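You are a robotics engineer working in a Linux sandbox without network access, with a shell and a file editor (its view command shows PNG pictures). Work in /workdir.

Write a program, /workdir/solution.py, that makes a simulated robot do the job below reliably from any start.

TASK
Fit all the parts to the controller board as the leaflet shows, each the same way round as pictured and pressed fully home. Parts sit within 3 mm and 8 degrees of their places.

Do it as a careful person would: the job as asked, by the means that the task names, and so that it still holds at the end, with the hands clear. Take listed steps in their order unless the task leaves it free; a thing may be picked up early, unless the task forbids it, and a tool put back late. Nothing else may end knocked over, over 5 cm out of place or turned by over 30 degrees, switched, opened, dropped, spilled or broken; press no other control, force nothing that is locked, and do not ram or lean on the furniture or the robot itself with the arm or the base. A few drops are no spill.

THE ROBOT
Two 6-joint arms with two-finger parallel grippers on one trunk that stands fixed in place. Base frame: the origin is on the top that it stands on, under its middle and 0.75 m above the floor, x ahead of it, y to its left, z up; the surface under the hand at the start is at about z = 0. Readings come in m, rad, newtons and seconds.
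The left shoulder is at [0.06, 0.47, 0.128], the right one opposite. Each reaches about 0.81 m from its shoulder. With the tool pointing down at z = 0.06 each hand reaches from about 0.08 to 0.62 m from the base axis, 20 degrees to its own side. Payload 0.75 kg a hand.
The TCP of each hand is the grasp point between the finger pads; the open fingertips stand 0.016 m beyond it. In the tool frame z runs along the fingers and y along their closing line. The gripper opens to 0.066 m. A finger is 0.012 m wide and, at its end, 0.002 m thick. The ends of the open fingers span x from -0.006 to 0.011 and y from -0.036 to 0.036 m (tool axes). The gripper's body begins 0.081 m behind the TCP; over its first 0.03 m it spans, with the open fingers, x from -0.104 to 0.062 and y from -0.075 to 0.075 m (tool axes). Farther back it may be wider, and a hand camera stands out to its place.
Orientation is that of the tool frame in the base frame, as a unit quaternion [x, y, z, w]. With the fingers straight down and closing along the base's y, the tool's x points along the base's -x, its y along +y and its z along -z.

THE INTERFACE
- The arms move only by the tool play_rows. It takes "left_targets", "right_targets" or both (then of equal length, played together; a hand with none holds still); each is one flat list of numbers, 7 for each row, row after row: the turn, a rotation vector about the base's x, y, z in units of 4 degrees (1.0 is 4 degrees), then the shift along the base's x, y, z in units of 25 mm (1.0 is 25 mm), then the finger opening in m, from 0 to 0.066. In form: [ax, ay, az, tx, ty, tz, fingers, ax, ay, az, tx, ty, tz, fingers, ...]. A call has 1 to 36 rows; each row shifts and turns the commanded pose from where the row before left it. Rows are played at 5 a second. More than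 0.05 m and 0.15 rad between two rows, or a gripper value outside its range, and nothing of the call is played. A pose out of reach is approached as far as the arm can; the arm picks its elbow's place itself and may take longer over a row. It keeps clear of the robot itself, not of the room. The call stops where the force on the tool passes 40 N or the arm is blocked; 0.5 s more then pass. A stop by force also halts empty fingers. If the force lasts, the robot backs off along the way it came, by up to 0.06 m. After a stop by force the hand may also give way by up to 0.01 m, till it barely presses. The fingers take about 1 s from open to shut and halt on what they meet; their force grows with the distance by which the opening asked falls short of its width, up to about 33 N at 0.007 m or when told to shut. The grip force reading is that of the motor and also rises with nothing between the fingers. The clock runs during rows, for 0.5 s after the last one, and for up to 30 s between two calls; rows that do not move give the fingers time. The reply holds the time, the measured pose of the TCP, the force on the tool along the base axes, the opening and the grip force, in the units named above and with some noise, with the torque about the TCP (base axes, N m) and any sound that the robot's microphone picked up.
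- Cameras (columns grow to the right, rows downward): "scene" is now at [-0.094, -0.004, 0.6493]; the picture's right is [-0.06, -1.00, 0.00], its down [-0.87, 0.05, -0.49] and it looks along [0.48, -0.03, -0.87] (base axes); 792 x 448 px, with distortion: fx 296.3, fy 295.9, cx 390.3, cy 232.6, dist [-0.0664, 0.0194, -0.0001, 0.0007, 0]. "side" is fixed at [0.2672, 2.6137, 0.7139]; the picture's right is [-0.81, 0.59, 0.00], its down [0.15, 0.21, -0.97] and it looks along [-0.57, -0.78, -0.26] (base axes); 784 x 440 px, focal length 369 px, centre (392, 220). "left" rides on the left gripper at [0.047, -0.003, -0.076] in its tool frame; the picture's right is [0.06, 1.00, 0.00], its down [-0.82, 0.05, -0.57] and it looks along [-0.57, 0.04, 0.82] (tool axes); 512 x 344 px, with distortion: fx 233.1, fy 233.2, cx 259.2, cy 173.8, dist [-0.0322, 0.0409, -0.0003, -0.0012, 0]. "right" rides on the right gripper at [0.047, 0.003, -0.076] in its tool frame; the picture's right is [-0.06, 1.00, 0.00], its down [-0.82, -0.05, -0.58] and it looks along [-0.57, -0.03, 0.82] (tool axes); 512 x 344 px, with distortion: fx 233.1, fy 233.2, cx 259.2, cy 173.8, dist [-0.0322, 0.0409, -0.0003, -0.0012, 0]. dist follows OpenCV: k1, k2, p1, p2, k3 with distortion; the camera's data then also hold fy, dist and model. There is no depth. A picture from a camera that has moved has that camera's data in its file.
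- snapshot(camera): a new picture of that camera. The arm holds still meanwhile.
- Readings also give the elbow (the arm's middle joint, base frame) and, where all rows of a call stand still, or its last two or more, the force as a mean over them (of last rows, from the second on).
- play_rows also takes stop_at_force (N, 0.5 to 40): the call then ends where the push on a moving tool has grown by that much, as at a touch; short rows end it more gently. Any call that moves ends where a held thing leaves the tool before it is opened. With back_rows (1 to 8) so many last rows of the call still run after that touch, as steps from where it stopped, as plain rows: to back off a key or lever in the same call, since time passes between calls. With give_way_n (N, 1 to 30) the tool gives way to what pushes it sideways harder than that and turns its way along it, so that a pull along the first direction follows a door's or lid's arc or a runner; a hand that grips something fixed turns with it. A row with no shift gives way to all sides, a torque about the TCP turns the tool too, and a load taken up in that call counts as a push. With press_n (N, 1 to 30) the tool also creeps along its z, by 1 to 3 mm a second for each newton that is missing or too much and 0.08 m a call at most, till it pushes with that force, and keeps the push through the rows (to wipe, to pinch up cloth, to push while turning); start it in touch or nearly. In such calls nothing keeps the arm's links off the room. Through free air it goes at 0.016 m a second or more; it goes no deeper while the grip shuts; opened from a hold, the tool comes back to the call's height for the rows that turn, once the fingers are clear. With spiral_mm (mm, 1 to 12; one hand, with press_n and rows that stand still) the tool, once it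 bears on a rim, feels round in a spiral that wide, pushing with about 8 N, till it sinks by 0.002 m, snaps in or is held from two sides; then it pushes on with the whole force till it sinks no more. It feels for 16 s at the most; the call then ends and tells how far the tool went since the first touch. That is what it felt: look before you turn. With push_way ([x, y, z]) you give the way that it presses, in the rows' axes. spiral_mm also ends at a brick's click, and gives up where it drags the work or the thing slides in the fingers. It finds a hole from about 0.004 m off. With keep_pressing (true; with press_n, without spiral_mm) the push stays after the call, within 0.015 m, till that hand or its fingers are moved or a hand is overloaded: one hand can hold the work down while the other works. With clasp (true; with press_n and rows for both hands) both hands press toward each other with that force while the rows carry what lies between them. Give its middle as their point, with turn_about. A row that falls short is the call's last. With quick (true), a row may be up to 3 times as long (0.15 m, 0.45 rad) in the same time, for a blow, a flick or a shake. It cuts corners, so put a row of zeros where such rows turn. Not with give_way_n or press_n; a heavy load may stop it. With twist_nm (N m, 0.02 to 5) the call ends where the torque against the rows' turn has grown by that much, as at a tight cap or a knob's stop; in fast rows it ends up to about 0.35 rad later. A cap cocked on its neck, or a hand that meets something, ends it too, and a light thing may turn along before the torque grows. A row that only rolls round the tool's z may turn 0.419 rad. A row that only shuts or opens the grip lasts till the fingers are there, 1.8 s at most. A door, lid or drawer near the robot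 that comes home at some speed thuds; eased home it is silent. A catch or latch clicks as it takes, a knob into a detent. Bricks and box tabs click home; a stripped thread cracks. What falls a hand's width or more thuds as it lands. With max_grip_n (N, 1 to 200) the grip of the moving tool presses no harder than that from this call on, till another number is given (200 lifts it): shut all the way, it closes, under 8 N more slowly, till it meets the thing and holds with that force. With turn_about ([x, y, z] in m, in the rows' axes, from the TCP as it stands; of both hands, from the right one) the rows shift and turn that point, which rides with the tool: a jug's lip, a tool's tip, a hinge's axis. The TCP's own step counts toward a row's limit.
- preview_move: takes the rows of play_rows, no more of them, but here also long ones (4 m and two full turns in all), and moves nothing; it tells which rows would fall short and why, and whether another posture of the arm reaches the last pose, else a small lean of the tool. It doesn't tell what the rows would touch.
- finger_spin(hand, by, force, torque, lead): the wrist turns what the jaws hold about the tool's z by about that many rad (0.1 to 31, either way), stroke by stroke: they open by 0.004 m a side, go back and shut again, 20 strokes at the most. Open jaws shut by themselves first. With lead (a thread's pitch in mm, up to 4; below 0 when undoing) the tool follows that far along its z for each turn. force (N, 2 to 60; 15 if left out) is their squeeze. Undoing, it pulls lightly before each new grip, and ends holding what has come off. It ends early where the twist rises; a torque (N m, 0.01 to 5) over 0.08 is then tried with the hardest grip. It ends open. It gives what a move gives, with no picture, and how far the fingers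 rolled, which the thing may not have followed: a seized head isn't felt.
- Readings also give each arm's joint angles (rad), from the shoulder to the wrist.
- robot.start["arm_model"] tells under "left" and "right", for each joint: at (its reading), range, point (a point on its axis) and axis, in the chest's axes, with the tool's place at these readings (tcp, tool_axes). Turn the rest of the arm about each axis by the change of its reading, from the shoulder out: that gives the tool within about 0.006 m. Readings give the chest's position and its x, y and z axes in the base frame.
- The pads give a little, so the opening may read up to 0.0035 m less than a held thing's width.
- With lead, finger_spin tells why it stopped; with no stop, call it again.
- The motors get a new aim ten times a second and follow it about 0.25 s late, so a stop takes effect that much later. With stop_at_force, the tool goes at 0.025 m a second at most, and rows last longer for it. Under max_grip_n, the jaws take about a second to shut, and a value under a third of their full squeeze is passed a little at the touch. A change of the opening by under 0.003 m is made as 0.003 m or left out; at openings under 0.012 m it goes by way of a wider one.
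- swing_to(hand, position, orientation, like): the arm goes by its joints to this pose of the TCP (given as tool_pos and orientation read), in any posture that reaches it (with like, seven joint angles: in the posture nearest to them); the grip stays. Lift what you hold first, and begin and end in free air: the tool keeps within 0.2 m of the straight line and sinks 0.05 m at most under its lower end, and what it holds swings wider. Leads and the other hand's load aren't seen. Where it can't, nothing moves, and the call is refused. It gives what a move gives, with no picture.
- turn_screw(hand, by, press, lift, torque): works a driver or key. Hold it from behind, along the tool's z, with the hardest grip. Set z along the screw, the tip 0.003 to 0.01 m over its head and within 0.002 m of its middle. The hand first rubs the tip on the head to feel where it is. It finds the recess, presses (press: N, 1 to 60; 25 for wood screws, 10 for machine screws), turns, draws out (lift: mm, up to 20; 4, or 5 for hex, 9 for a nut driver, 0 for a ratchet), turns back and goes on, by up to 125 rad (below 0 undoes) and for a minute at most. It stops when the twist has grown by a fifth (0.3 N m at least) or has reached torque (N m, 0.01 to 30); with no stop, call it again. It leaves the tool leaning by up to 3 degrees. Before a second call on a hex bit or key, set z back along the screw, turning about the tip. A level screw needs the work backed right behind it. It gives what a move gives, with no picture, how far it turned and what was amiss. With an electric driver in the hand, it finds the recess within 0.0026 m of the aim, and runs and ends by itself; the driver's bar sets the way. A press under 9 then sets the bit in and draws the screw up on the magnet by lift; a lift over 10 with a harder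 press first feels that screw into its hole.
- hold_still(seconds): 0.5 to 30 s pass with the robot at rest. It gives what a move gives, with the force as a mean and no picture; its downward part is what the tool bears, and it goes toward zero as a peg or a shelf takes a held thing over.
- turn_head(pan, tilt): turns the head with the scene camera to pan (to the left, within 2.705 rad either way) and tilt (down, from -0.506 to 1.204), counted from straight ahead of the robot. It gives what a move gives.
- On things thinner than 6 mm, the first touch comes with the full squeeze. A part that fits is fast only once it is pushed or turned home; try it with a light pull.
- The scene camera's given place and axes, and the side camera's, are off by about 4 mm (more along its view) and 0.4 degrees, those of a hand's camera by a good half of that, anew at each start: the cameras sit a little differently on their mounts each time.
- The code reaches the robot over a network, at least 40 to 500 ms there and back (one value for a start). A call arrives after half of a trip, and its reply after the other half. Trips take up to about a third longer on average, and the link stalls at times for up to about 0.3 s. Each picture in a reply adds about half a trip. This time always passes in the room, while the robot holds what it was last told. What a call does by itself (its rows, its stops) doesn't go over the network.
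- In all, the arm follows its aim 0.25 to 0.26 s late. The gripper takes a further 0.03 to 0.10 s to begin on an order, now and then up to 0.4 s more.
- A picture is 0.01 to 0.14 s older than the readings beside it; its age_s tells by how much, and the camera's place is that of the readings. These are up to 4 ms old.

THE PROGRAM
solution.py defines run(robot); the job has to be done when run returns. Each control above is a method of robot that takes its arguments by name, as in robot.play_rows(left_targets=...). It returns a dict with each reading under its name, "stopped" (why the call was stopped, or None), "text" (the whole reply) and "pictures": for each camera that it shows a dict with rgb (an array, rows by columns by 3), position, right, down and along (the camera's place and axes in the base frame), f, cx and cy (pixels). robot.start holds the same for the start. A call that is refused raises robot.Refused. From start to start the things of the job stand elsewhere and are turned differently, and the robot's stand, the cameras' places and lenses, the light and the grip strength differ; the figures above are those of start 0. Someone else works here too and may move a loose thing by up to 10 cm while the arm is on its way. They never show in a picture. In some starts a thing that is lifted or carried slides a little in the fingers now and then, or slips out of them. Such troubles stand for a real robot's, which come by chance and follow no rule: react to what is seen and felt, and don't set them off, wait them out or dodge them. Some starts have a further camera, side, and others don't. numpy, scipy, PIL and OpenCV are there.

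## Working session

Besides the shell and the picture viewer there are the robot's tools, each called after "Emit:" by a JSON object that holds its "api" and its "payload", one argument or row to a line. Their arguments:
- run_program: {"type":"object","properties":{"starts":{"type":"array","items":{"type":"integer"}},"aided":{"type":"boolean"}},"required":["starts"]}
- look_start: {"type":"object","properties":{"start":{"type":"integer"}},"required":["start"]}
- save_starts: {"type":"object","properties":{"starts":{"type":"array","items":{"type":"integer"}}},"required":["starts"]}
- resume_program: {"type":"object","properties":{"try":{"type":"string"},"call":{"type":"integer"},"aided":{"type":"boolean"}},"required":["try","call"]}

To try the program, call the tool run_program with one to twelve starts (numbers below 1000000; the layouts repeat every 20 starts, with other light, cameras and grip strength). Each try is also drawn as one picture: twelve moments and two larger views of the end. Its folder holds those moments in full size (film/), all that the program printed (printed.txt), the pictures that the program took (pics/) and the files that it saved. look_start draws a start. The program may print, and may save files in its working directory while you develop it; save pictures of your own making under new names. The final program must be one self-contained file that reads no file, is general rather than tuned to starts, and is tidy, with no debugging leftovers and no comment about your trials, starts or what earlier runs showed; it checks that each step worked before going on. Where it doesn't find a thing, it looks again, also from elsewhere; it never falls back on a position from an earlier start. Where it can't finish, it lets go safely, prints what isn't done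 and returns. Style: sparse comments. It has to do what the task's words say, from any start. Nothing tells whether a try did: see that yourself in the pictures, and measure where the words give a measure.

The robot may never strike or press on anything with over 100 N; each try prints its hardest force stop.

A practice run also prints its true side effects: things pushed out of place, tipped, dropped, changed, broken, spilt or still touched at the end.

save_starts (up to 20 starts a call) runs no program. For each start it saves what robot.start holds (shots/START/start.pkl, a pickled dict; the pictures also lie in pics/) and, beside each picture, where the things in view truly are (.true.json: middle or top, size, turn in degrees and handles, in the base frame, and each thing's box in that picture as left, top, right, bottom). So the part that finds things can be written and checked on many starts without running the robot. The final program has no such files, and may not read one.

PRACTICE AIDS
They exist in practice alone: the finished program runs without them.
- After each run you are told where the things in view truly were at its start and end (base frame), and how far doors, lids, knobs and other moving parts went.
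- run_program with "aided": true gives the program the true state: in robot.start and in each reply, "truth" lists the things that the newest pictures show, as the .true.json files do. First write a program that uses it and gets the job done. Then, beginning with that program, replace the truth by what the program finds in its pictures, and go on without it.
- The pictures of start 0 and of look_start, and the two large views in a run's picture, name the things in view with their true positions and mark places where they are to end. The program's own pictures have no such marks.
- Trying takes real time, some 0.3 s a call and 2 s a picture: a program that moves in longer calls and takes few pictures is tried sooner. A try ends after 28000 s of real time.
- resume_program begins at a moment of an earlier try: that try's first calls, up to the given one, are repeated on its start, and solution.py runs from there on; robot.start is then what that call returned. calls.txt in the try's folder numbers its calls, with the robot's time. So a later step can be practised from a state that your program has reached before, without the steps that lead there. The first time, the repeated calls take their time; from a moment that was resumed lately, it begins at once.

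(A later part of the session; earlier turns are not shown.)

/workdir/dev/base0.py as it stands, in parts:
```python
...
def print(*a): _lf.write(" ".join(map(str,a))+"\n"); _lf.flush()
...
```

```bash
cd /workdir && export OMP_NUM_THREADS=1; nproc
run(){ timeout 400 python3 dev/endcheck.py 047 $1 $2 $3 > /tmp/e$1.txt 2>&1 & }
run 6011 -20 3,4,6,7,9,10,11
run 6205 -70 0,1,2,3,4,6,7,9
run 6302 -70 1,2,3,4,6,9,10
run 6404 -70 0,1,2,3,4,8,9
run 6507 -70 1,2,3,6,8,9
run 6609 30 0,1,2,3,4,5,6,7,8,9,10
run 6713 -20 3,4,5,7,10,11
run 6816 -20 4,10,11
wait; for s in 6011 6205 6302 6404 6507 6609 6713 6816; do cat /tmp/e$s.txt; echo; done
```

```text
1
6011 ('relay', 66, 43.1) 830_right.png q 0.68 off [0.3 0.4 0. ] yaw 0.0 label as-pictured/turned 0.70/0.19
6011 ('terminal', -28, -42.1) 830_right.png q 0.55 off [ 0.4 -0.3  0.2] yaw -0.4 rough front/back [None, None]
6011 ('terminal', 10, -42.1) 830_right.png q 0.44 off [ 0.  -0.4 -0.2] yaw 0.1 rough front/back [None, None]
6011 ('power', 42, -42.1) 830_right.png q 0.47 off [-0.1 -0.  -0.6] yaw 0.4 rough front/back [None, None]
6011 ('relay', 66, 43.1) 819_right.png q 0.69 off [ 0.5  0.4 -0.8] yaw -0.3 label as-pictured/turned 0.72/0.28
6011 ('terminal', -28, -42.1) 819_right.png q 0.51 off [ 0.2 -0.1  0.1] yaw -0.3 rough front/back [None, None]
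6011 ('terminal', 10, -42.1) 819_right.png q 0.49 off [ 0.4 -0.3  0.1] yaw -0.3 rough front/back [None, None]
6011 ('power', 42, -42.1) 816_right.png q 0.44 off [ 0.   0.2 -0.3] yaw -0.7 rough front/back [0.07456677493404373, None]
6011 ('blue fuse', 30, 0) 809_right.png q 0.54 off [0.1 0.3 0.1] yaw 0.2 label as-pictured/turned 0.73/0.69
6011 ('driver', 22, 43.1) 807_right.png q 0.61 off [-0.4 -0.8  0.7] yaw 0.7 edges as-pictured/turned 185/42
6011 ('blue fuse', 30, 0) 807_right.png q 0.56 off [ 0.2  0.1 -0.6] yaw 0.7 label as-pictured/turned 0.88/0.68
6011 ('driver', 22, 43.1) 797_right.png q 0.58 off [-0.1 -0.4  0.2] yaw 0.3 edges as-pictured/turned 155/83
6011 ('red fuse', -5, 0) 751_right.png q 0.53 off [ 0.1  0.1 -0.1] yaw 0.9 label as-pictured/turned 0.88/0.61
6011 ('red fuse', -5, 0) 742_right.png q 0.49 off [ 0.1 -0.1 -0.1] yaw 1.1 label as-pictured/turned 0.91/0.59
6011 not measured: []

6205 ('relay', 66, 43.1) 811_right.png q 0.66 off [ 0.5  0.1 -0.5] yaw -0.5 label as-pictured/turned 0.89/0.25
6205 ('terminal', -28, -42.1) 811_right.png q 0.53 off [ 0.4 -0.2  0. ] yaw -0.7 rough front/back [None, None]
6205 ('relay', 66, 43.1) 801_right.png q 0.68 off [ 0.2  0.1 -0.8] yaw -0.1 label as-pictured/turned 0.82/0.28
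6205 ('terminal', -28, -42.1) 801_right.png q 0.46 off [ 0.3 -0.2  0.4] yaw -0.6 rough front/back [None, None]
6205 ('driver', 22, 43.1) 789_right.png q 0.56 off [ 0.3 -0.2 -0.6] yaw -0.4 edges as-pictured/turned 78/35
6205 ('blue fuse', 30, 0) 789_right.png q 0.55 off [0.1 0.1 0.1] yaw -0.1 label as-pictured/turned 0.69/0.67
6205 ('driver', 22, 43.1) 780_right.png q 0.64 off [ 0.1 -0.  -0.1] yaw -0.2 edges as-pictured/turned 69/40
6205 ('driver', -20, 43.1) 732_right.png q 0.71 off [-0.3 -0.5  0.7] yaw 0.1 edges as-pictured/turned 105/70
6205 ('red fuse', -5, 0) 732_right.png q 0.50 off [ 0.2  0.1 -0.1] yaw 0.0 label as-pictured/turned 0.93/0.55
6205 ('blue fuse', 30, 0) 732_right.png q 0.57 off [ 0.2 -0.2  0.4] yaw 0.3 label as-pictured/turned 0.88/0.67
6205 ('driver', -20, 43.1) 723_right.png q 0.60 off [-0.3 -0.3  0.5] yaw 0.3 edges as-pictured/turned 126/69
6205 ('red fuse', -5, 0) 723_right.png q 0.50 off [ 0.3 -0.  -0. ] yaw 0.1 label as-pictured/turned 0.95/0.56
6205 ('processor', -55, 0) 690_right.png q 0.60 off [ 0.1  0.3 -0.6] yaw -1.1 edges as-pictured/turned 114/52
6205 ('driver', -62, 43.1) 690_right.png q 0.70 off [-0.1 -0.6  0. ] yaw -0.1 edges as-pictured/turned 93/59
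6205 ('processor', -55, 0) 682_right.png q 0.51 off [-0.1  0.4 -0.4] yaw -1.3 edges as-pictured/turned 121/57
6205 ('driver', -62, 43.1) 682_right.png q 0.65 off [ 0.2 -0.3  0. ] yaw -0.9 edges as-pictured/turned 86/59
6205 not measured: []

6302 ('relay', 66, 43.1) 831_right.png q 0.62 off [-0.   0.8  0.2] yaw 1.0 label as-pictured/turned 0.83/0.23
6302 ('terminal', 10, -42.1) 831_right.png q 0.56 off [0.  0.2 0.3] yaw -0.2 rough front/back [None, None]
6302 ('relay', 66, 43.1) 822_right.png q 0.64 off [-0.1  0.5  0. ] yaw 1.0 label as-pictured/turned 0.81/0.23
6302 ('terminal', -28, -42.1) 822_right.png q 0.60 off [-0.   0.1  0.4] yaw -0.3 rough front/back [None, None]
6302 ('terminal', 10, -42.1) 822_right.png q 0.56 off [0.  0.2 0.3] yaw -0.3 rough front/back [None, None]
6302 ('terminal', -28, -42.1) 819_right.png q 0.64 off [0.  0.1 0.3] yaw -0.3 rough front/back [None, None]
6302 ('driver', 22, 43.1) 809_right.png q 0.53 off [-0.1  0.1 -0.9] yaw -1.5 edges as-pictured/turned 63/48
6302 ('driver', -20, 43.1) 755_right.png q 0.66 off [-0.1 -0.7  0.7] yaw -0.1 edges as-pictured/turned 112/79
6302 ('driver', 22, 43.1) 755_right.png q 0.57 off [-0.4 -0.8  0.7] yaw 0.5 edges as-pictured/turned 174/82
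6302 ('red fuse', -5, 0) 755_right.png q 0.56 off [ 0.1  0.  -0.2] yaw 0.6 label as-pictured/turned 0.87/0.63
6302 ('driver', -20, 43.1) 746_right.png q 0.52 off [ 0.1 -0.1  0.1] yaw -0.3 edges as-pictured/turned 52/35
6302 ('red fuse', -5, 0) 746_right.png q 0.47 off [ 0.1  0.  -0.3] yaw 0.8 label as-pictured/turned 0.90/0.61
6302 ('driver', -62, 43.1) 682_right.png q 0.66 off [-0.3 -0.7  0.7] yaw -0.1 edges as-pictured/turned 87/52
6302 ('driver', -62, 43.1) 673_right.png q 0.55 off [ 0.3 -0.   0. ] yaw -1.0 edges as-pictured/turned 41/31
6302 not measured: []

6404 ('relay', 66, 43.1) 737_right.png q 0.70 off [ 0.5  0.1 -0.4] yaw -0.2 label as-pictured/turned 0.76/0.25
6404 ('terminal', -28, -42.1) 737_right.png q 0.53 off [ 0.5 -0.2  0.4] yaw -0.6 rough front/back [None, None]
6404 ('relay', 66, 43.1) 728_right.png q 0.70 off [ 0.2  0.5 -0.5] yaw 0.3 label as-pictured/turned 0.77/0.24
6404 ('terminal', -28, -42.1) 728_right.png q 0.52 off [ 0.3 -0.2  0.6] yaw -0.2 rough front/back [None, None]
6404 ('terminal', -66, -42.1) 715_right.png q 0.51 off [ 0.3 -0.2  0. ] yaw -0.5 rough front/back [None, None]
6404 ('driver', 22, 43.1) 670_right.png q 0.62 off [-0.2 -0.7  0.3] yaw 0.3 edges as-pictured/turned 187/77
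6404 ('driver', -20, 43.1) 661_right.png q 0.59 off [-0.1 -0.3  1.1] yaw 0.9 edges as-pictured/turned 111/64
6404 ('driver', 22, 43.1) 661_right.png q 0.58 off [-0.2 -0.7  0.6] yaw 0.2 edges as-pictured/turned 170/91
6404 ('driver', -20, 43.1) 658_right.png q 0.60 off [-0.2 -0.4  1.2] yaw 0.8 edges as-pictured/turned 130/74
6404 ('processor', -55, 0) 610_right.png q 0.66 off [-0.7 -0.4  0.8] yaw -0.6 edges as-pictured/turned 132/42
6404 ('processor', -55, 0) 601_right.png q 0.59 off [-0.9 -0.2  0.7] yaw -0.6 edges as-pictured/turned 125/59
6404 ('terminal', -66, -42.1) 587_right.png q 0.59 off [0.6 0.  1.2] yaw 0.9 rough front/back [None, None]
6404 ('driver', -62, 43.1) 552_right.png q 0.62 off [-0.5 -0.8  0.6] yaw 0.9 edges as-pictured/turned 185/89
6404 ('driver', -62, 43.1) 544_right.png q 0.58 off [-0.1 -0.6  0.5] yaw 0.7 edges as-pictured/turned 176/86
6404 not measured: []

6507 ('terminal', -28, -42.1) 923_right.png q 0.59 off [ 5.  -0.2 -1.5] yaw 0.8 rough front/back [None, None]
6507 ('terminal', -66, -42.1) 909_right.png q 0.47 off [ 0.3 -0.2  0.5] yaw -0.7 rough front/back [None, None]
6507 ('terminal', -28, -42.1) 909_right.png q 0.48 off [ 0.3 -0.3  0.6] yaw -0.1 rough front/back [None, None]
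6507 ('terminal', -66, -42.1) 896_right.png q 0.48 off [ 0.4 -0.4  0.6] yaw 0.0 rough front/back [None, None]
6507 ('driver', 22, 43.1) 862_right.png q 0.68 off [-0.1 -0.6  0.6] yaw 0.0 edges as-pictured/turned 205/107
6507 ('red fuse', -5, 0) 862_right.png q 0.54 off [0.3 0.1 0.1] yaw 1.0 label as-pictured/turned 0.94/0.57
6507 ('driver', -20, 43.1) 796_right.png q 0.69 off [ 0.  -0.6  0.7] yaw -0.5 edges as-pictured/turned 206/100
6507 ('driver', 22, 43.1) 796_right.png q 0.49 off [ 0.3 -0.1  0.2] yaw 0.1 edges as-pictured/turned 64/23
6507 ('red fuse', -5, 0) 796_right.png q 0.57 off [ 0.3 -0.4  0.7] yaw 1.6 label as-pictured/turned 0.73/0.58
6507 ('driver', -20, 43.1) 787_right.png q 0.65 off [ 0.  -0.7  0.9] yaw -0.4 edges as-pictured/turned 197/100
6507 ('driver', -62, 43.1) 377_right.png q 0.57 off [-0.1 -0.4  0.1] yaw 0.5 edges as-pictured/turned 155/70
6507 ('driver', -62, 43.1) 369_right.png q 0.59 off [ 0.1 -0.4  0.5] yaw 0.2 edges as-pictured/turned 155/75
6507 not measured: []

6609 ('relay', 66, 43.1) 825_right.png q 0.66 off [ 0.3  0.5 -0. ] yaw 0.2 label as-pictured/turned 0.92/0.24
6609 ('relay', 66, 0) 825_right.png q 0.55 off [ 0.5  0.6 -0.3] yaw 0.0 label as-pictured/turned 0.92/0.25
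6609 ('relay', 66, 43.1) 815_right.png q 0.67 off [-1.6  1.2  4.7] yaw -0.4 label as-pictured/turned 0.20/0.14
6609 ('relay', 66, 0) 815_right.png q 0.54 off [-2.   0.5  4.8] yaw -0.0 label as-pictured/turned 0.28/0.16
6609 ('blue fuse', 30, 0) 798_right.png q 0.49 off [-0.2 -0.  -1. ] yaw 0.3 label as-pictured/turned 0.50/0.45
6609 ('driver', 22, 43.1) 789_right.png q 0.64 off [-0.9 -0.7  0.1] yaw 0.0 edges as-pictured/turned 191/90
6609 ('blue fuse', 30, 0) 789_right.png q 0.62 off [ 0.  -0.1  0. ] yaw 0.3 label as-pictured/turned 0.91/0.63
6609 ('terminal', 10, -42.1) 789_right.png q 0.59 off [-0.2 -0.1 -0.7] yaw 0.2 rough front/back [None, None]
6609 ('driver', 22, 43.1) 776_right.png q 0.60 off [-0.3 -0.4  0.5] yaw -0.2 edges as-pictured/turned 165/89
6609 ('terminal', 10, -42.1) 776_right.png q 0.53 off [-0.3  0.1  0.3] yaw 0.1 rough front/back [None, None]
6609 ('driver', -20, 43.1) 724_left.png q 0.61 off [ 0.  -0.4  0.4] yaw -0.0 edges as-pictured/turned 159/96
6609 ('red fuse', -5, 0) 724_left.png q 0.50 off [ 0.1  0.1 -0.2] yaw -1.1 label as-pictured/turned 0.89/0.60
6609 ('terminal', -66, -42.1) 724_left.png q 0.53 off [ 0.1 -0.1  0.7] yaw 0.1 rough front/back [None, None]
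6609 ('terminal', -28, -42.1) 724_left.png q 0.51 off [ 0.1 -0.1  0.7] yaw -0.2 rough front/back [None, None]
6609 ('terminal', -66, -42.1) 715_left.png q 0.56 off [0.2 0.  0.7] yaw -0.2 rough front/back [None, None]
6609 ('terminal', -28, -42.1) 715_left.png q 0.51 off [0.2 0.1 0.7] yaw -0.1 rough front/back [None, None]
6609 ('driver', -62, 43.1) 664_left.png q 0.63 off [ 0.1 -0.5  0.5] yaw -0.1 edges as-pictured/turned 164/93
6609 ('driver', -20, 43.1) 664_left.png q 0.59 off [ 0.  -0.4  0.1] yaw 0.0 edges as-pictured/turned 176/96
6609 ('red fuse', -5, 0) 664_left.png q 0.56 off [ 0.3  0.3 -0.7] yaw -0.5 label as-pictured/turned 0.93/0.54
6609 ('processor', -55, 0) 620_left.png q 0.60 off [-0.5  0.1  0.2] yaw -0.8 edges as-pictured/turned 117/52
6609 ('processor', -55, 0) 608_left.png q 0.56 off [-0.7  0.2  0. ] yaw -0.4 edges as-pictured/turned 98/45
6609 ('driver', -62, 43.1) 608_left.png q 0.60 off [-0.4 -0.2 -0. ] yaw 0.2 edges as-pictured/turned 142/69
6609 not measured: []

6713 ('relay', 66, 0) 836_right.png q 0.60 off [ 0.   0.  -1.2] yaw -1.1 label as-pictured/turned 0.19/0.18
6713 ('blue fuse', 30, 0) 836_right.png q 0.64 off [ 0.1  0.2 -0.3] yaw -1.0 label as-pictured/turned 0.91/0.61
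6713 ('terminal', 10, -42.1) 836_right.png q 0.62 off [-0.1  0.  -0.3] yaw -0.6 rough front/back [None, None]
6713 ('power', 42, -42.1) 836_right.png q 0.70 off [-0.  -0.3 -1. ] yaw -0.5 rough front/back [None, None]
6713 ('relay', 66, 0) 823_right.png q 0.47 off [-0.   0.1  1.9] yaw -0.7 label as-pictured/turned 0.72/0.19
6713 ('blue fuse', 30, 0) 823_right.png q 0.56 off [ 0.2 -0.1  0.5] yaw -0.8 label as-pictured/turned 0.91/0.59
6713 ('terminal', 10, -42.1) 823_right.png q 0.56 off [ 0.2  0.2 -0. ] yaw -0.7 rough front/back [None, None]
6713 ('power', 42, -42.1) 823_right.png q 0.64 off [ 0.2 -0.2 -0.7] yaw -0.6 rough front/back [None, None]
6713 ('driver', 22, 43.1) 808_right.png q 0.66 off [-0.  -0.8  1.2] yaw -0.1 edges as-pictured/turned 205/98
6713 ('relay', 66, 43.1) 808_right.png q 0.65 off [0.5 0.2 0.1] yaw 0.3 label as-pictured/turned 0.92/0.24
6713 ('driver', 22, 43.1) 746_right.png q 0.67 off [-0.1 -0.8  0.6] yaw 0.0 edges as-pictured/turned 199/96
6713 ('relay', 66, 43.1) 430_right.png q 0.73 off [ 0.  -0.   0.5] yaw -0.4 label as-pictured/turned 0.65/0.21
6713 not measured: []

6816 ('relay', 66, 43.1) 795_right.png q 0.65 off [ 0.5  0.4 -0. ] yaw -0.0 label as-pictured/turned 0.79/0.27
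6816 ('terminal', 10, -42.1) 795_right.png q 0.49 off [ 0.1 -0.3 -0.2] yaw -0.2 rough front/back [None, None]
6816 ('power', 42, -42.1) 795_right.png q 0.53 off [ 0.   0.1 -0.2] yaw 0.4 rough front/back [0.05655429653158193, None]
6816 ('relay', 66, 43.1) 786_right.png q 0.62 off [ 0.1 -0.  -0.7] yaw -0.3 label as-pictured/turned 0.75/0.25
6816 ('terminal', 10, -42.1) 786_right.png q 0.49 off [ 0.2 -0.2 -0. ] yaw -0.7 rough front/back [0.124618408780737, None]
6816 ('power', 42, -42.1) 786_right.png q 0.44 off [ 0.1  0.3 -0.4] yaw -1.2 rough front/back [0.06841103123207115, None]
6816 not measured: []
```

```bash
cd /workdir && python3 - <<'E'
import cv2,numpy as np,glob
rows=[]
for s in (6011,6205,6302,6404,6507,6609,6713,6816):
    im=cv2.imread(f'/tmp/c{s}.png'); n=im.shape[1]//280
    t=[im[:,i*280:(i+1)*280] for i in range(n)]
    rows+=[x for x in t if x.max()>0]
print(len(rows))
def sheet(ts,name,w=7):
    ts=ts+[np.zeros((280,280,3),np.uint8)]*(-len(ts)%w)
    cv2.imwrite(name,np.vstack([np.hstack(ts[i:i+w]) for i in range(0,len(ts),w)]))
sheet(rows[:28],'/tmp/sheetA.png'); sheet(rows[28:],'/tmp/sheetB.png')
a=[cv2.resize(cv2.imread(f),None,fx=1.8,fy=1.8,interpolation=cv2.INTER_CUBIC) for f in ('runs/047_start6507/pics/923_right.png','runs/047_start6507/pics/909_right.png','runs/047_start6609/pics/815_right.png','runs/047_start6609/pics/825_right.png')]
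cv2.imwrite('/tmp/odd.png',np.vstack([np.hstack(a[:2]),np.hstack(a[2:])]))
E
ls runs/047_start6507/pics | sort -n | tail -8
```

```text
55
911_right.json
911_right.png
920_right.json
920_right.png
923_right.json
923_right.png
931_right.json
931_right.png
```

View /tmp/odd.png

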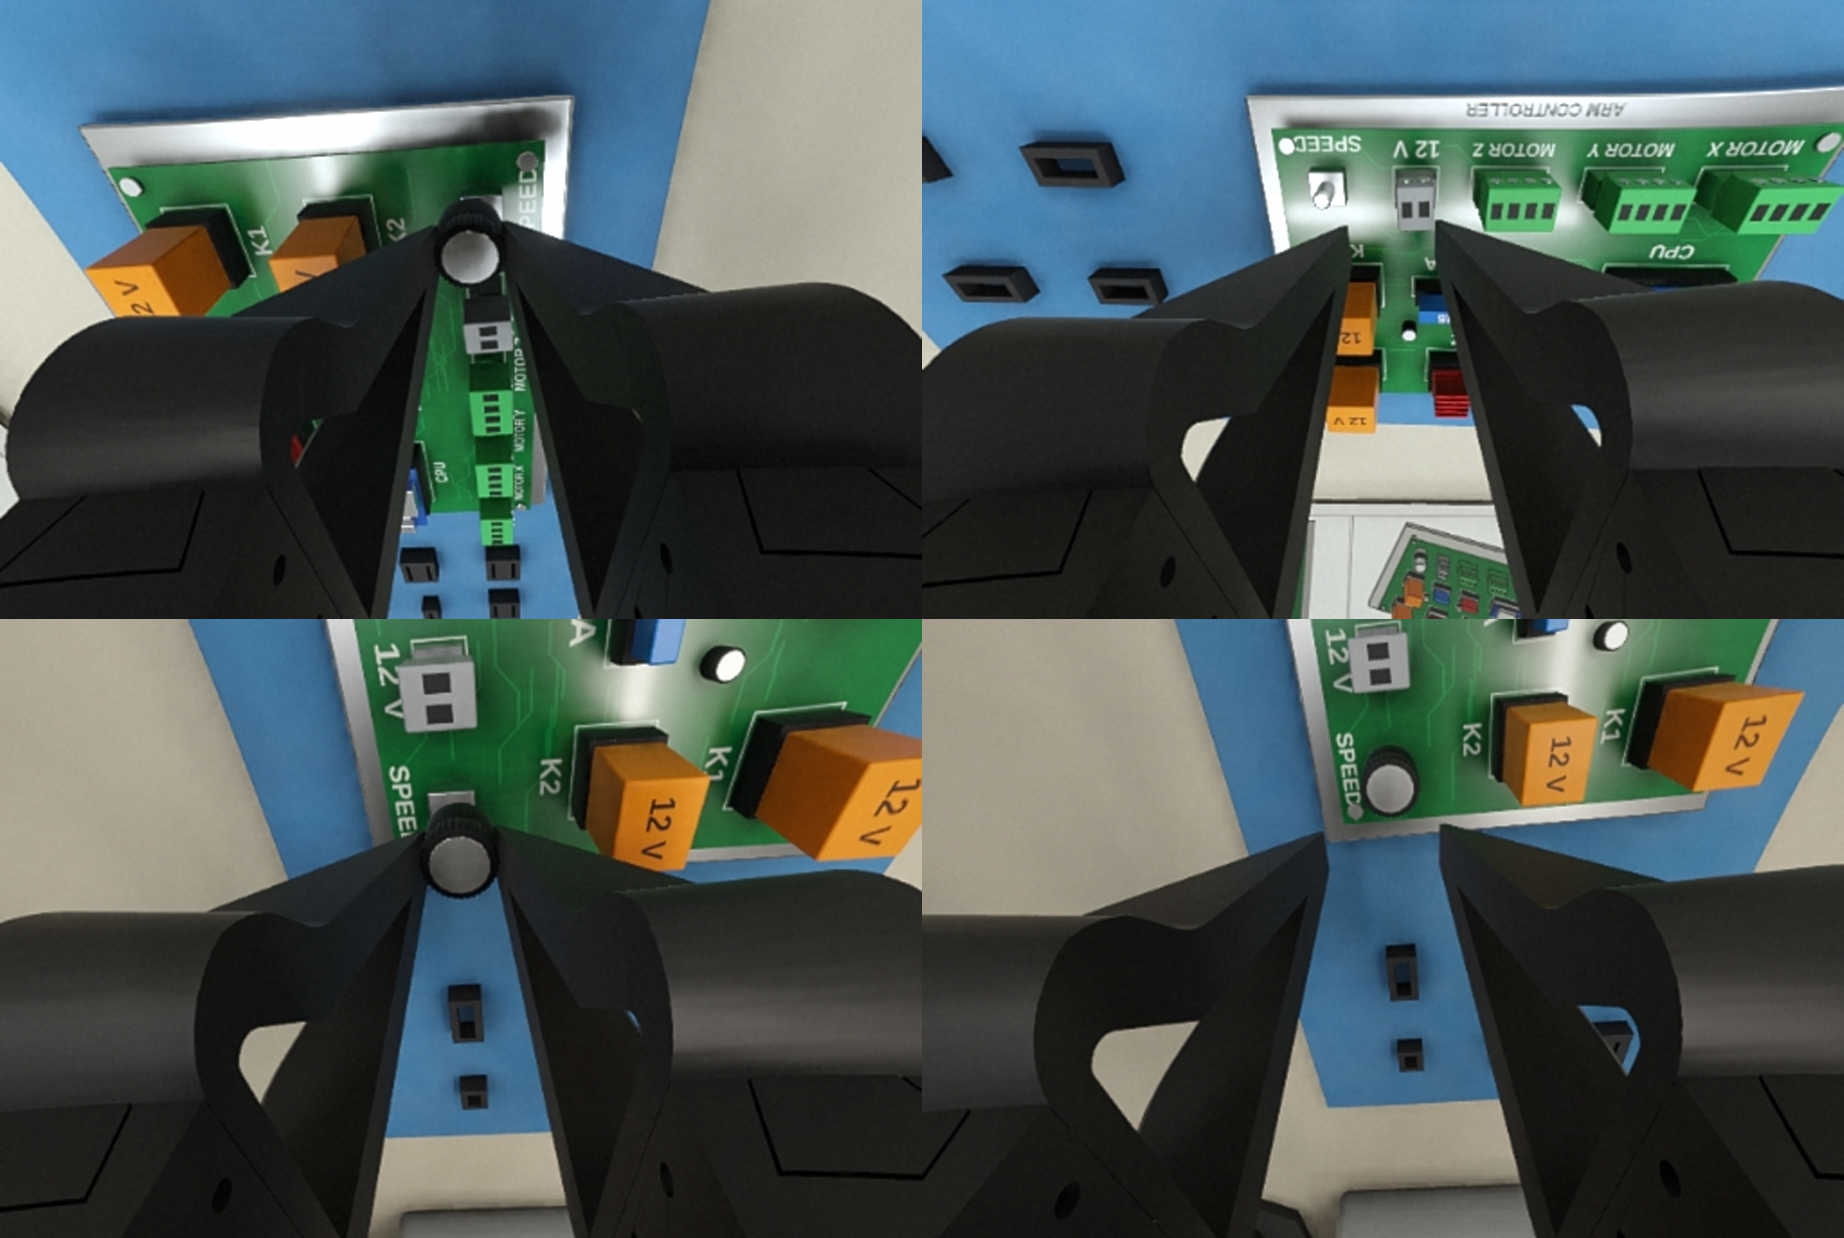

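View /tmp/sheetA.png

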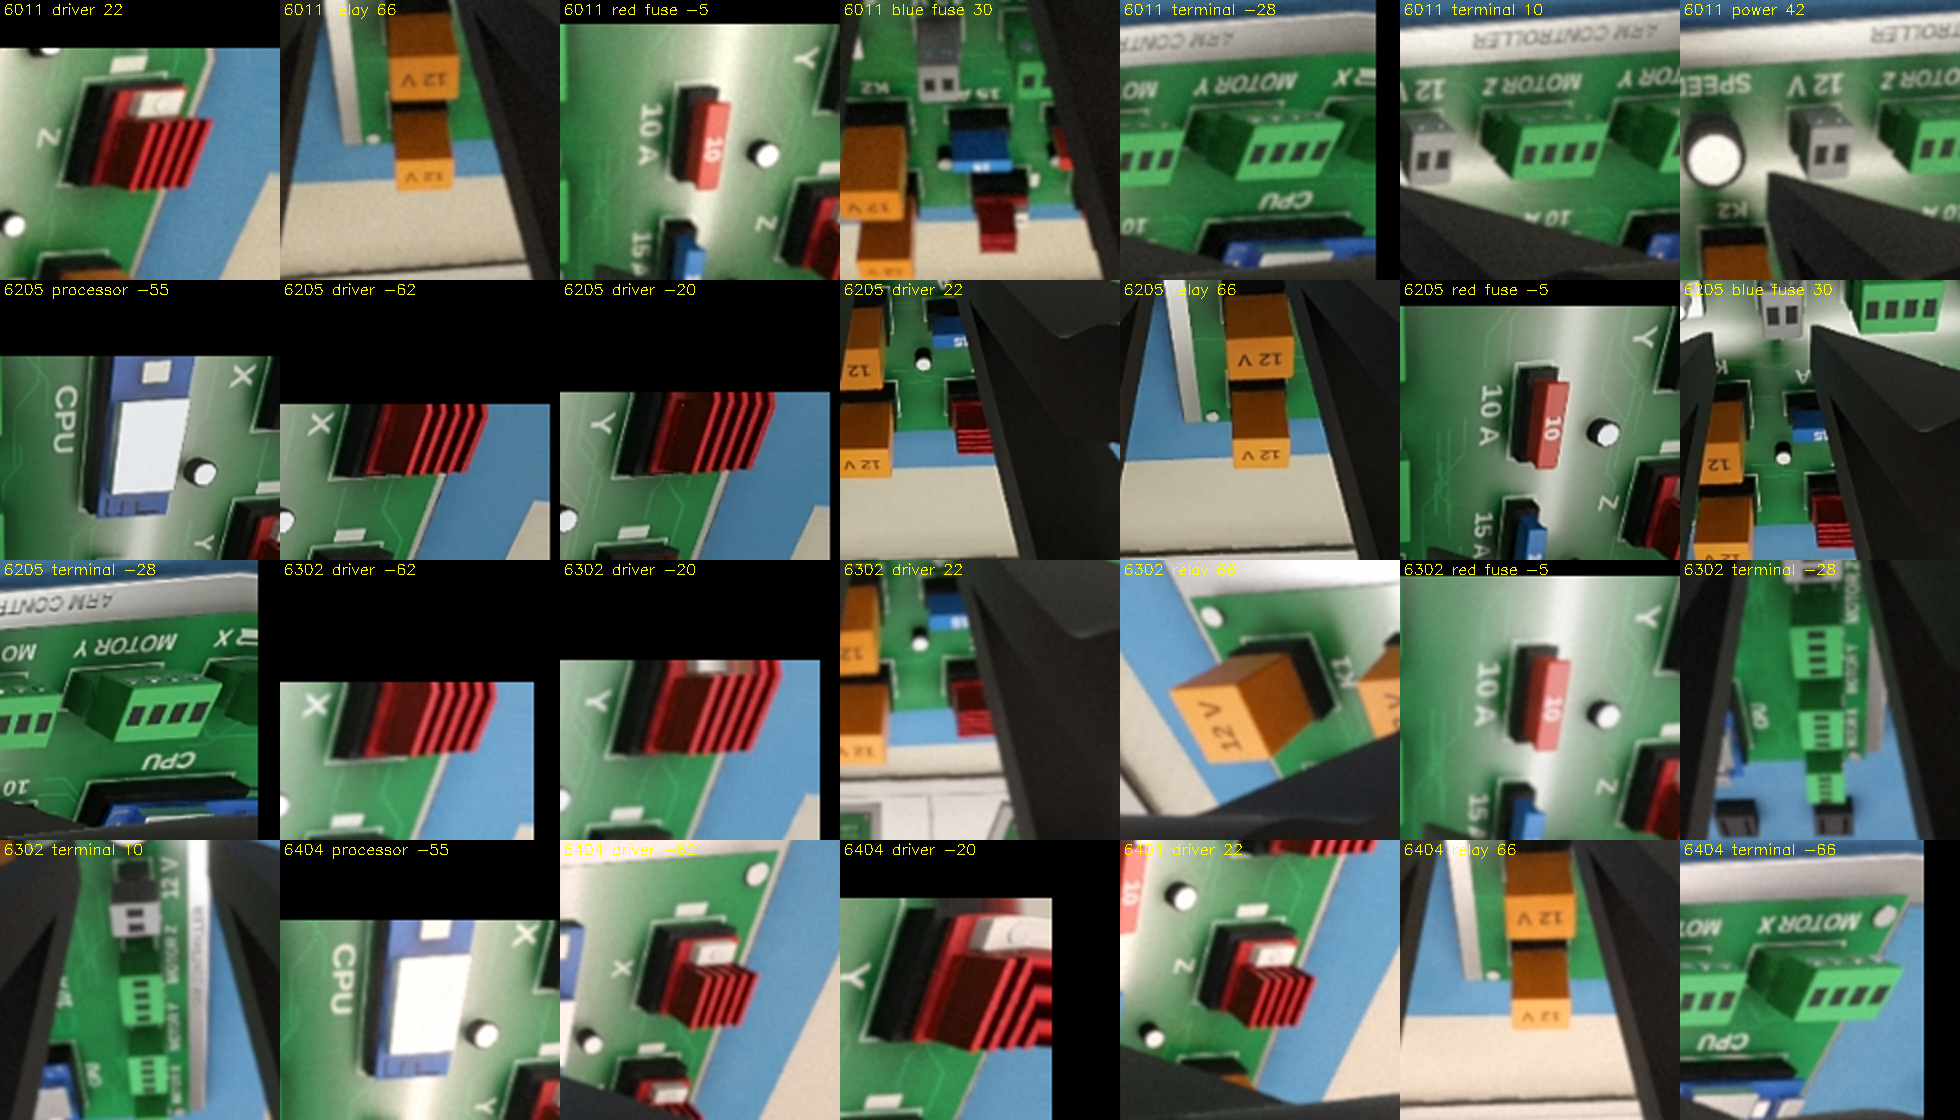

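View /tmp/sheetB.png

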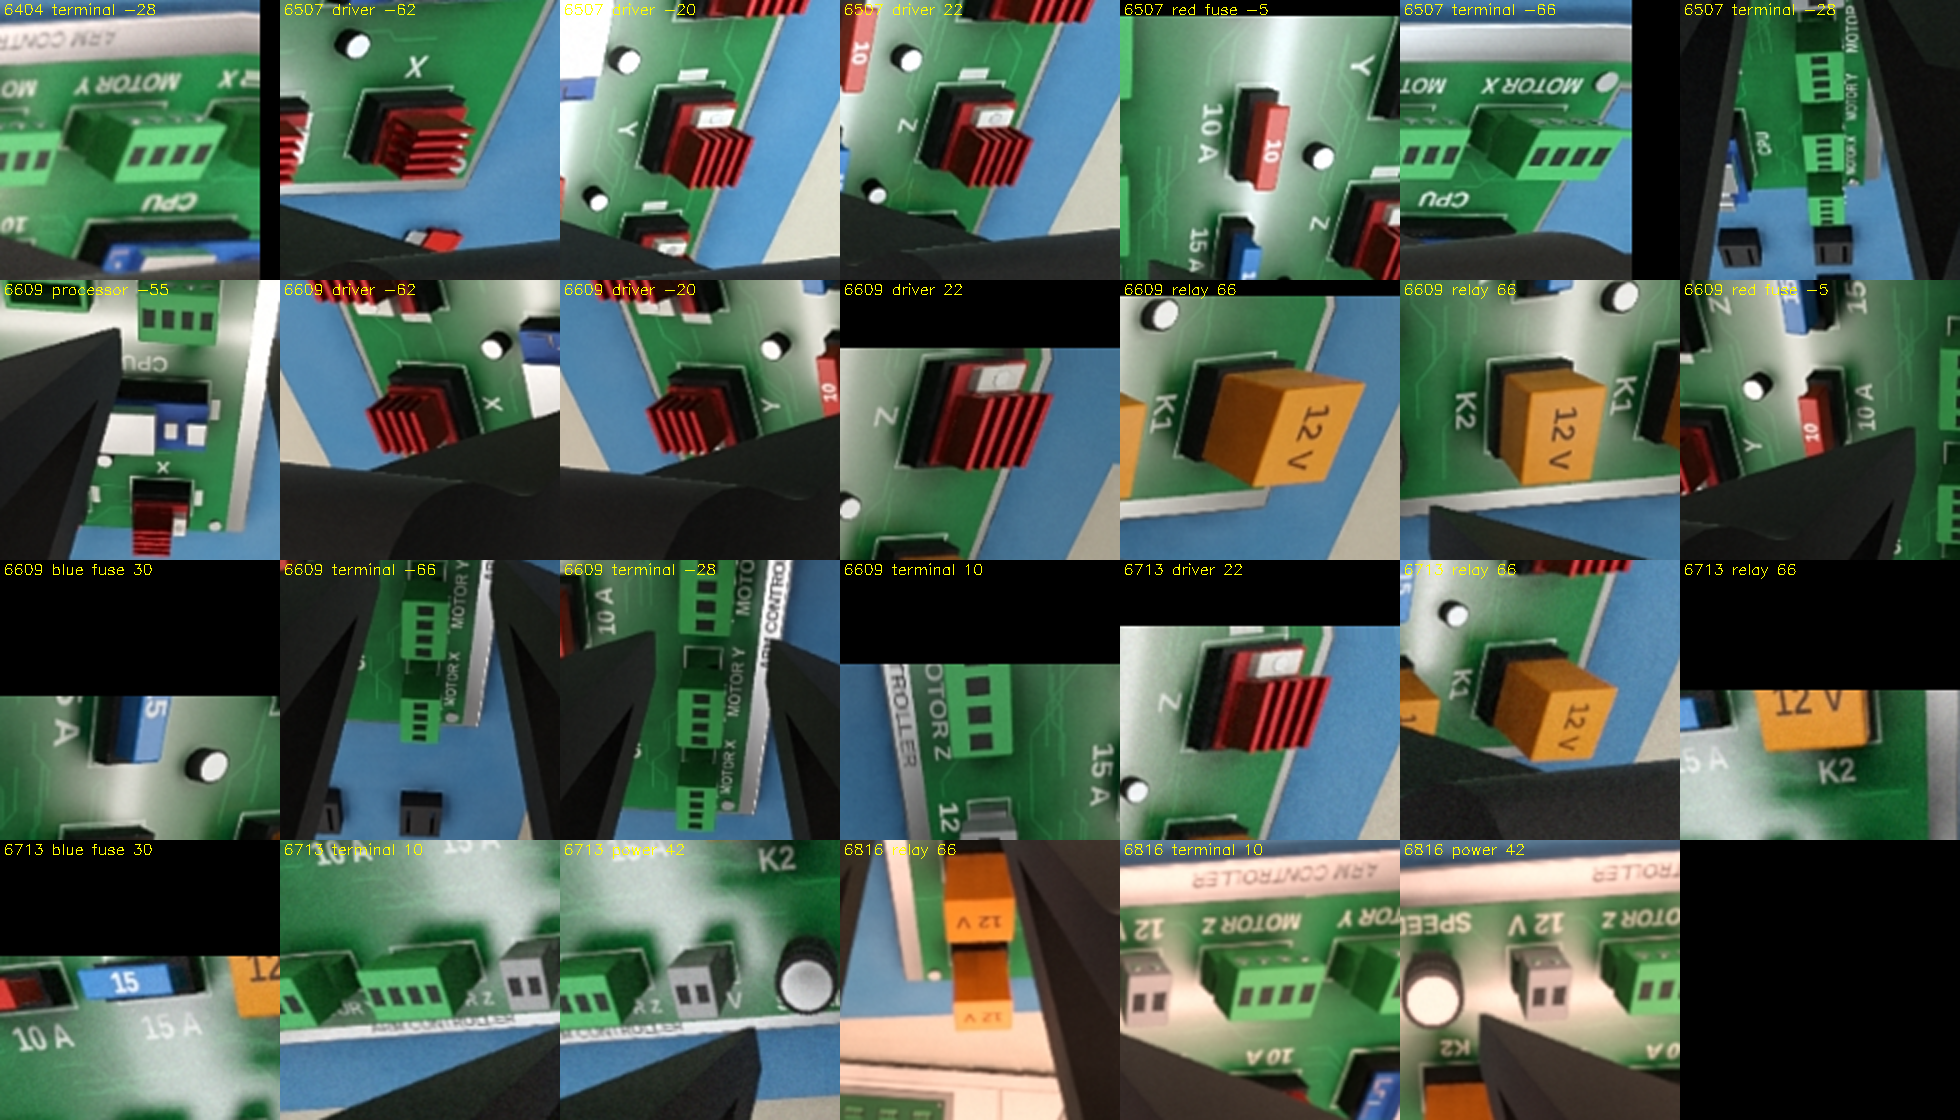

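```bash
cd /workdir && python3 - <<'E'
import cv2,numpy as np,glob
a=[cv2.resize(cv2.imread(f'runs/047_start6507/pics/{n}_right.png'),None,fx=1.8,fy=1.8,interpolation=cv2.INTER_CUBIC) for n in (920,931)]
cv2.imwrite('/tmp/odd2.png',np.hstack(a))
E
ls runs/047_start6507 runs/047_start6507/film; for s in 6011 6100 6205 6302 6404 6507 6609 6713 6816 6918; do echo "== $s"; grep -v -i "fitted" runs/047_start$s/printed.txt | head -12; tail -1 runs/047_start$s/printed.txt; done; md5sum solution.py; python3 -m py_compile solution.py && echo ok
```

```text
runs/047_start6507:
calls.txt
film
film.png
pics
printed.txt
solution.py

runs/047_start6507/film:
00_0s.png
01_37s.png
02_105s.png
03_167s.png
04_313s.png
05_455s.png
06_704s.png
07_968s.png
08_1201s.png
09_1404s.png
10_1731s.png
11_1989s.png
== 6011
blue fuse: doesn't latch
blue fuse: has gone
blue fuse: lies the other way round
blue fuse: isn't where it was
blue fuse: stands the other way round
knob at (72.1, -42.1): fitted
== 6100
processor: stands the other way round
red fuse: doesn't latch
knob at (72.1, -42.1): fitted
== 6205
processor: isn't held as it should be
knob at (72.1, -42.1): fitted
== 6302
knob at (72.1, -42.1): fitted
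== 6404
knob at (72.1, -42.1): fitted
== 6507
processor: stands the other way round
blue fuse: the fingers can't get at it
blue fuse: doesn't latch
knob at (72.1, -42.1): fitted
== 6609
driver: isn't where it was
driver: has gone
knob at (72.1, -42.1): fitted
== 6713
knob at (72.1, -42.1): fitted
== 6816
knob at (72.1, -42.1): fitted
== 6918
knob at (72.1, -42.1): fitted
c3e3c2d69fc11ab70661915e46cdc468  solution.py
ok
```

View /tmp/odd2.png

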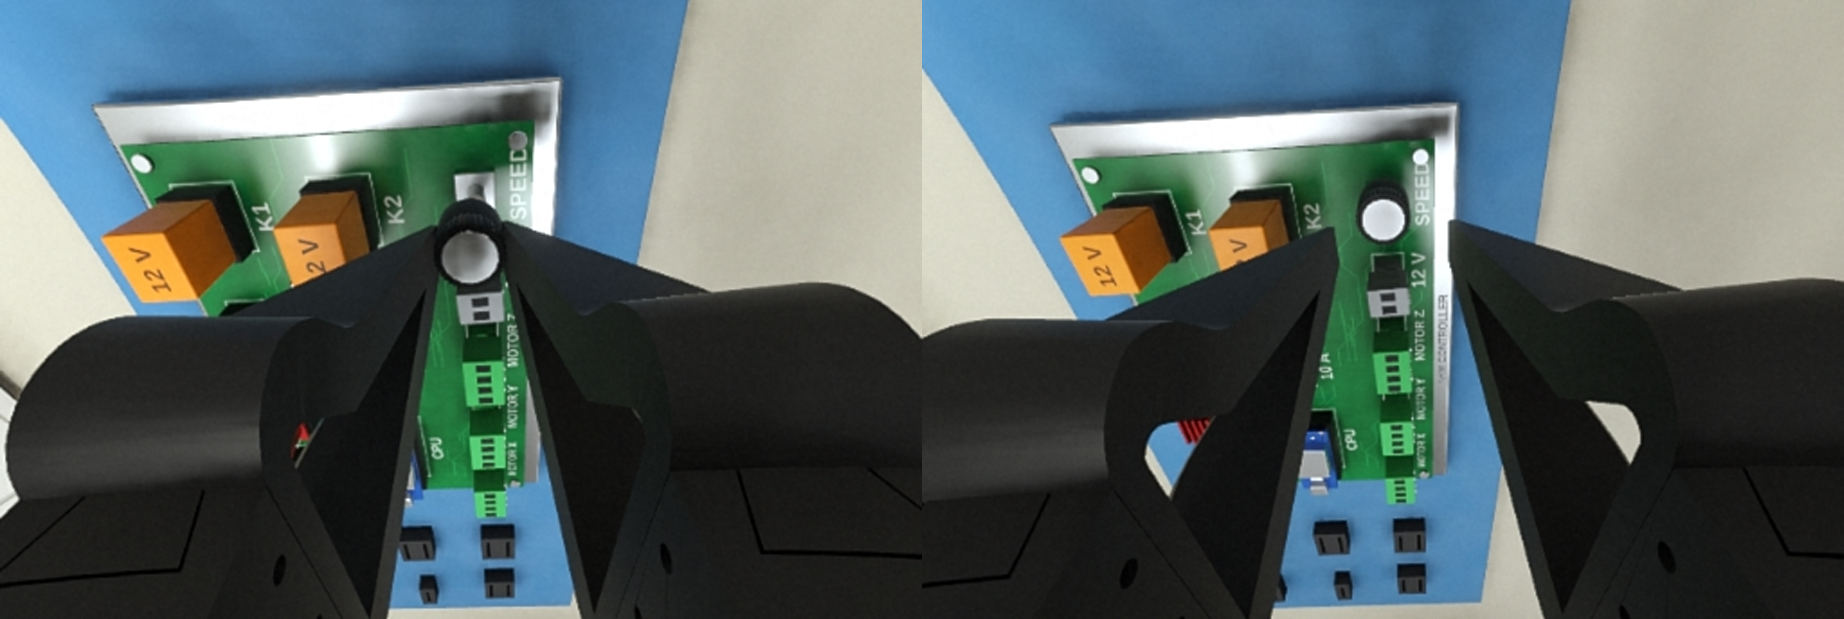

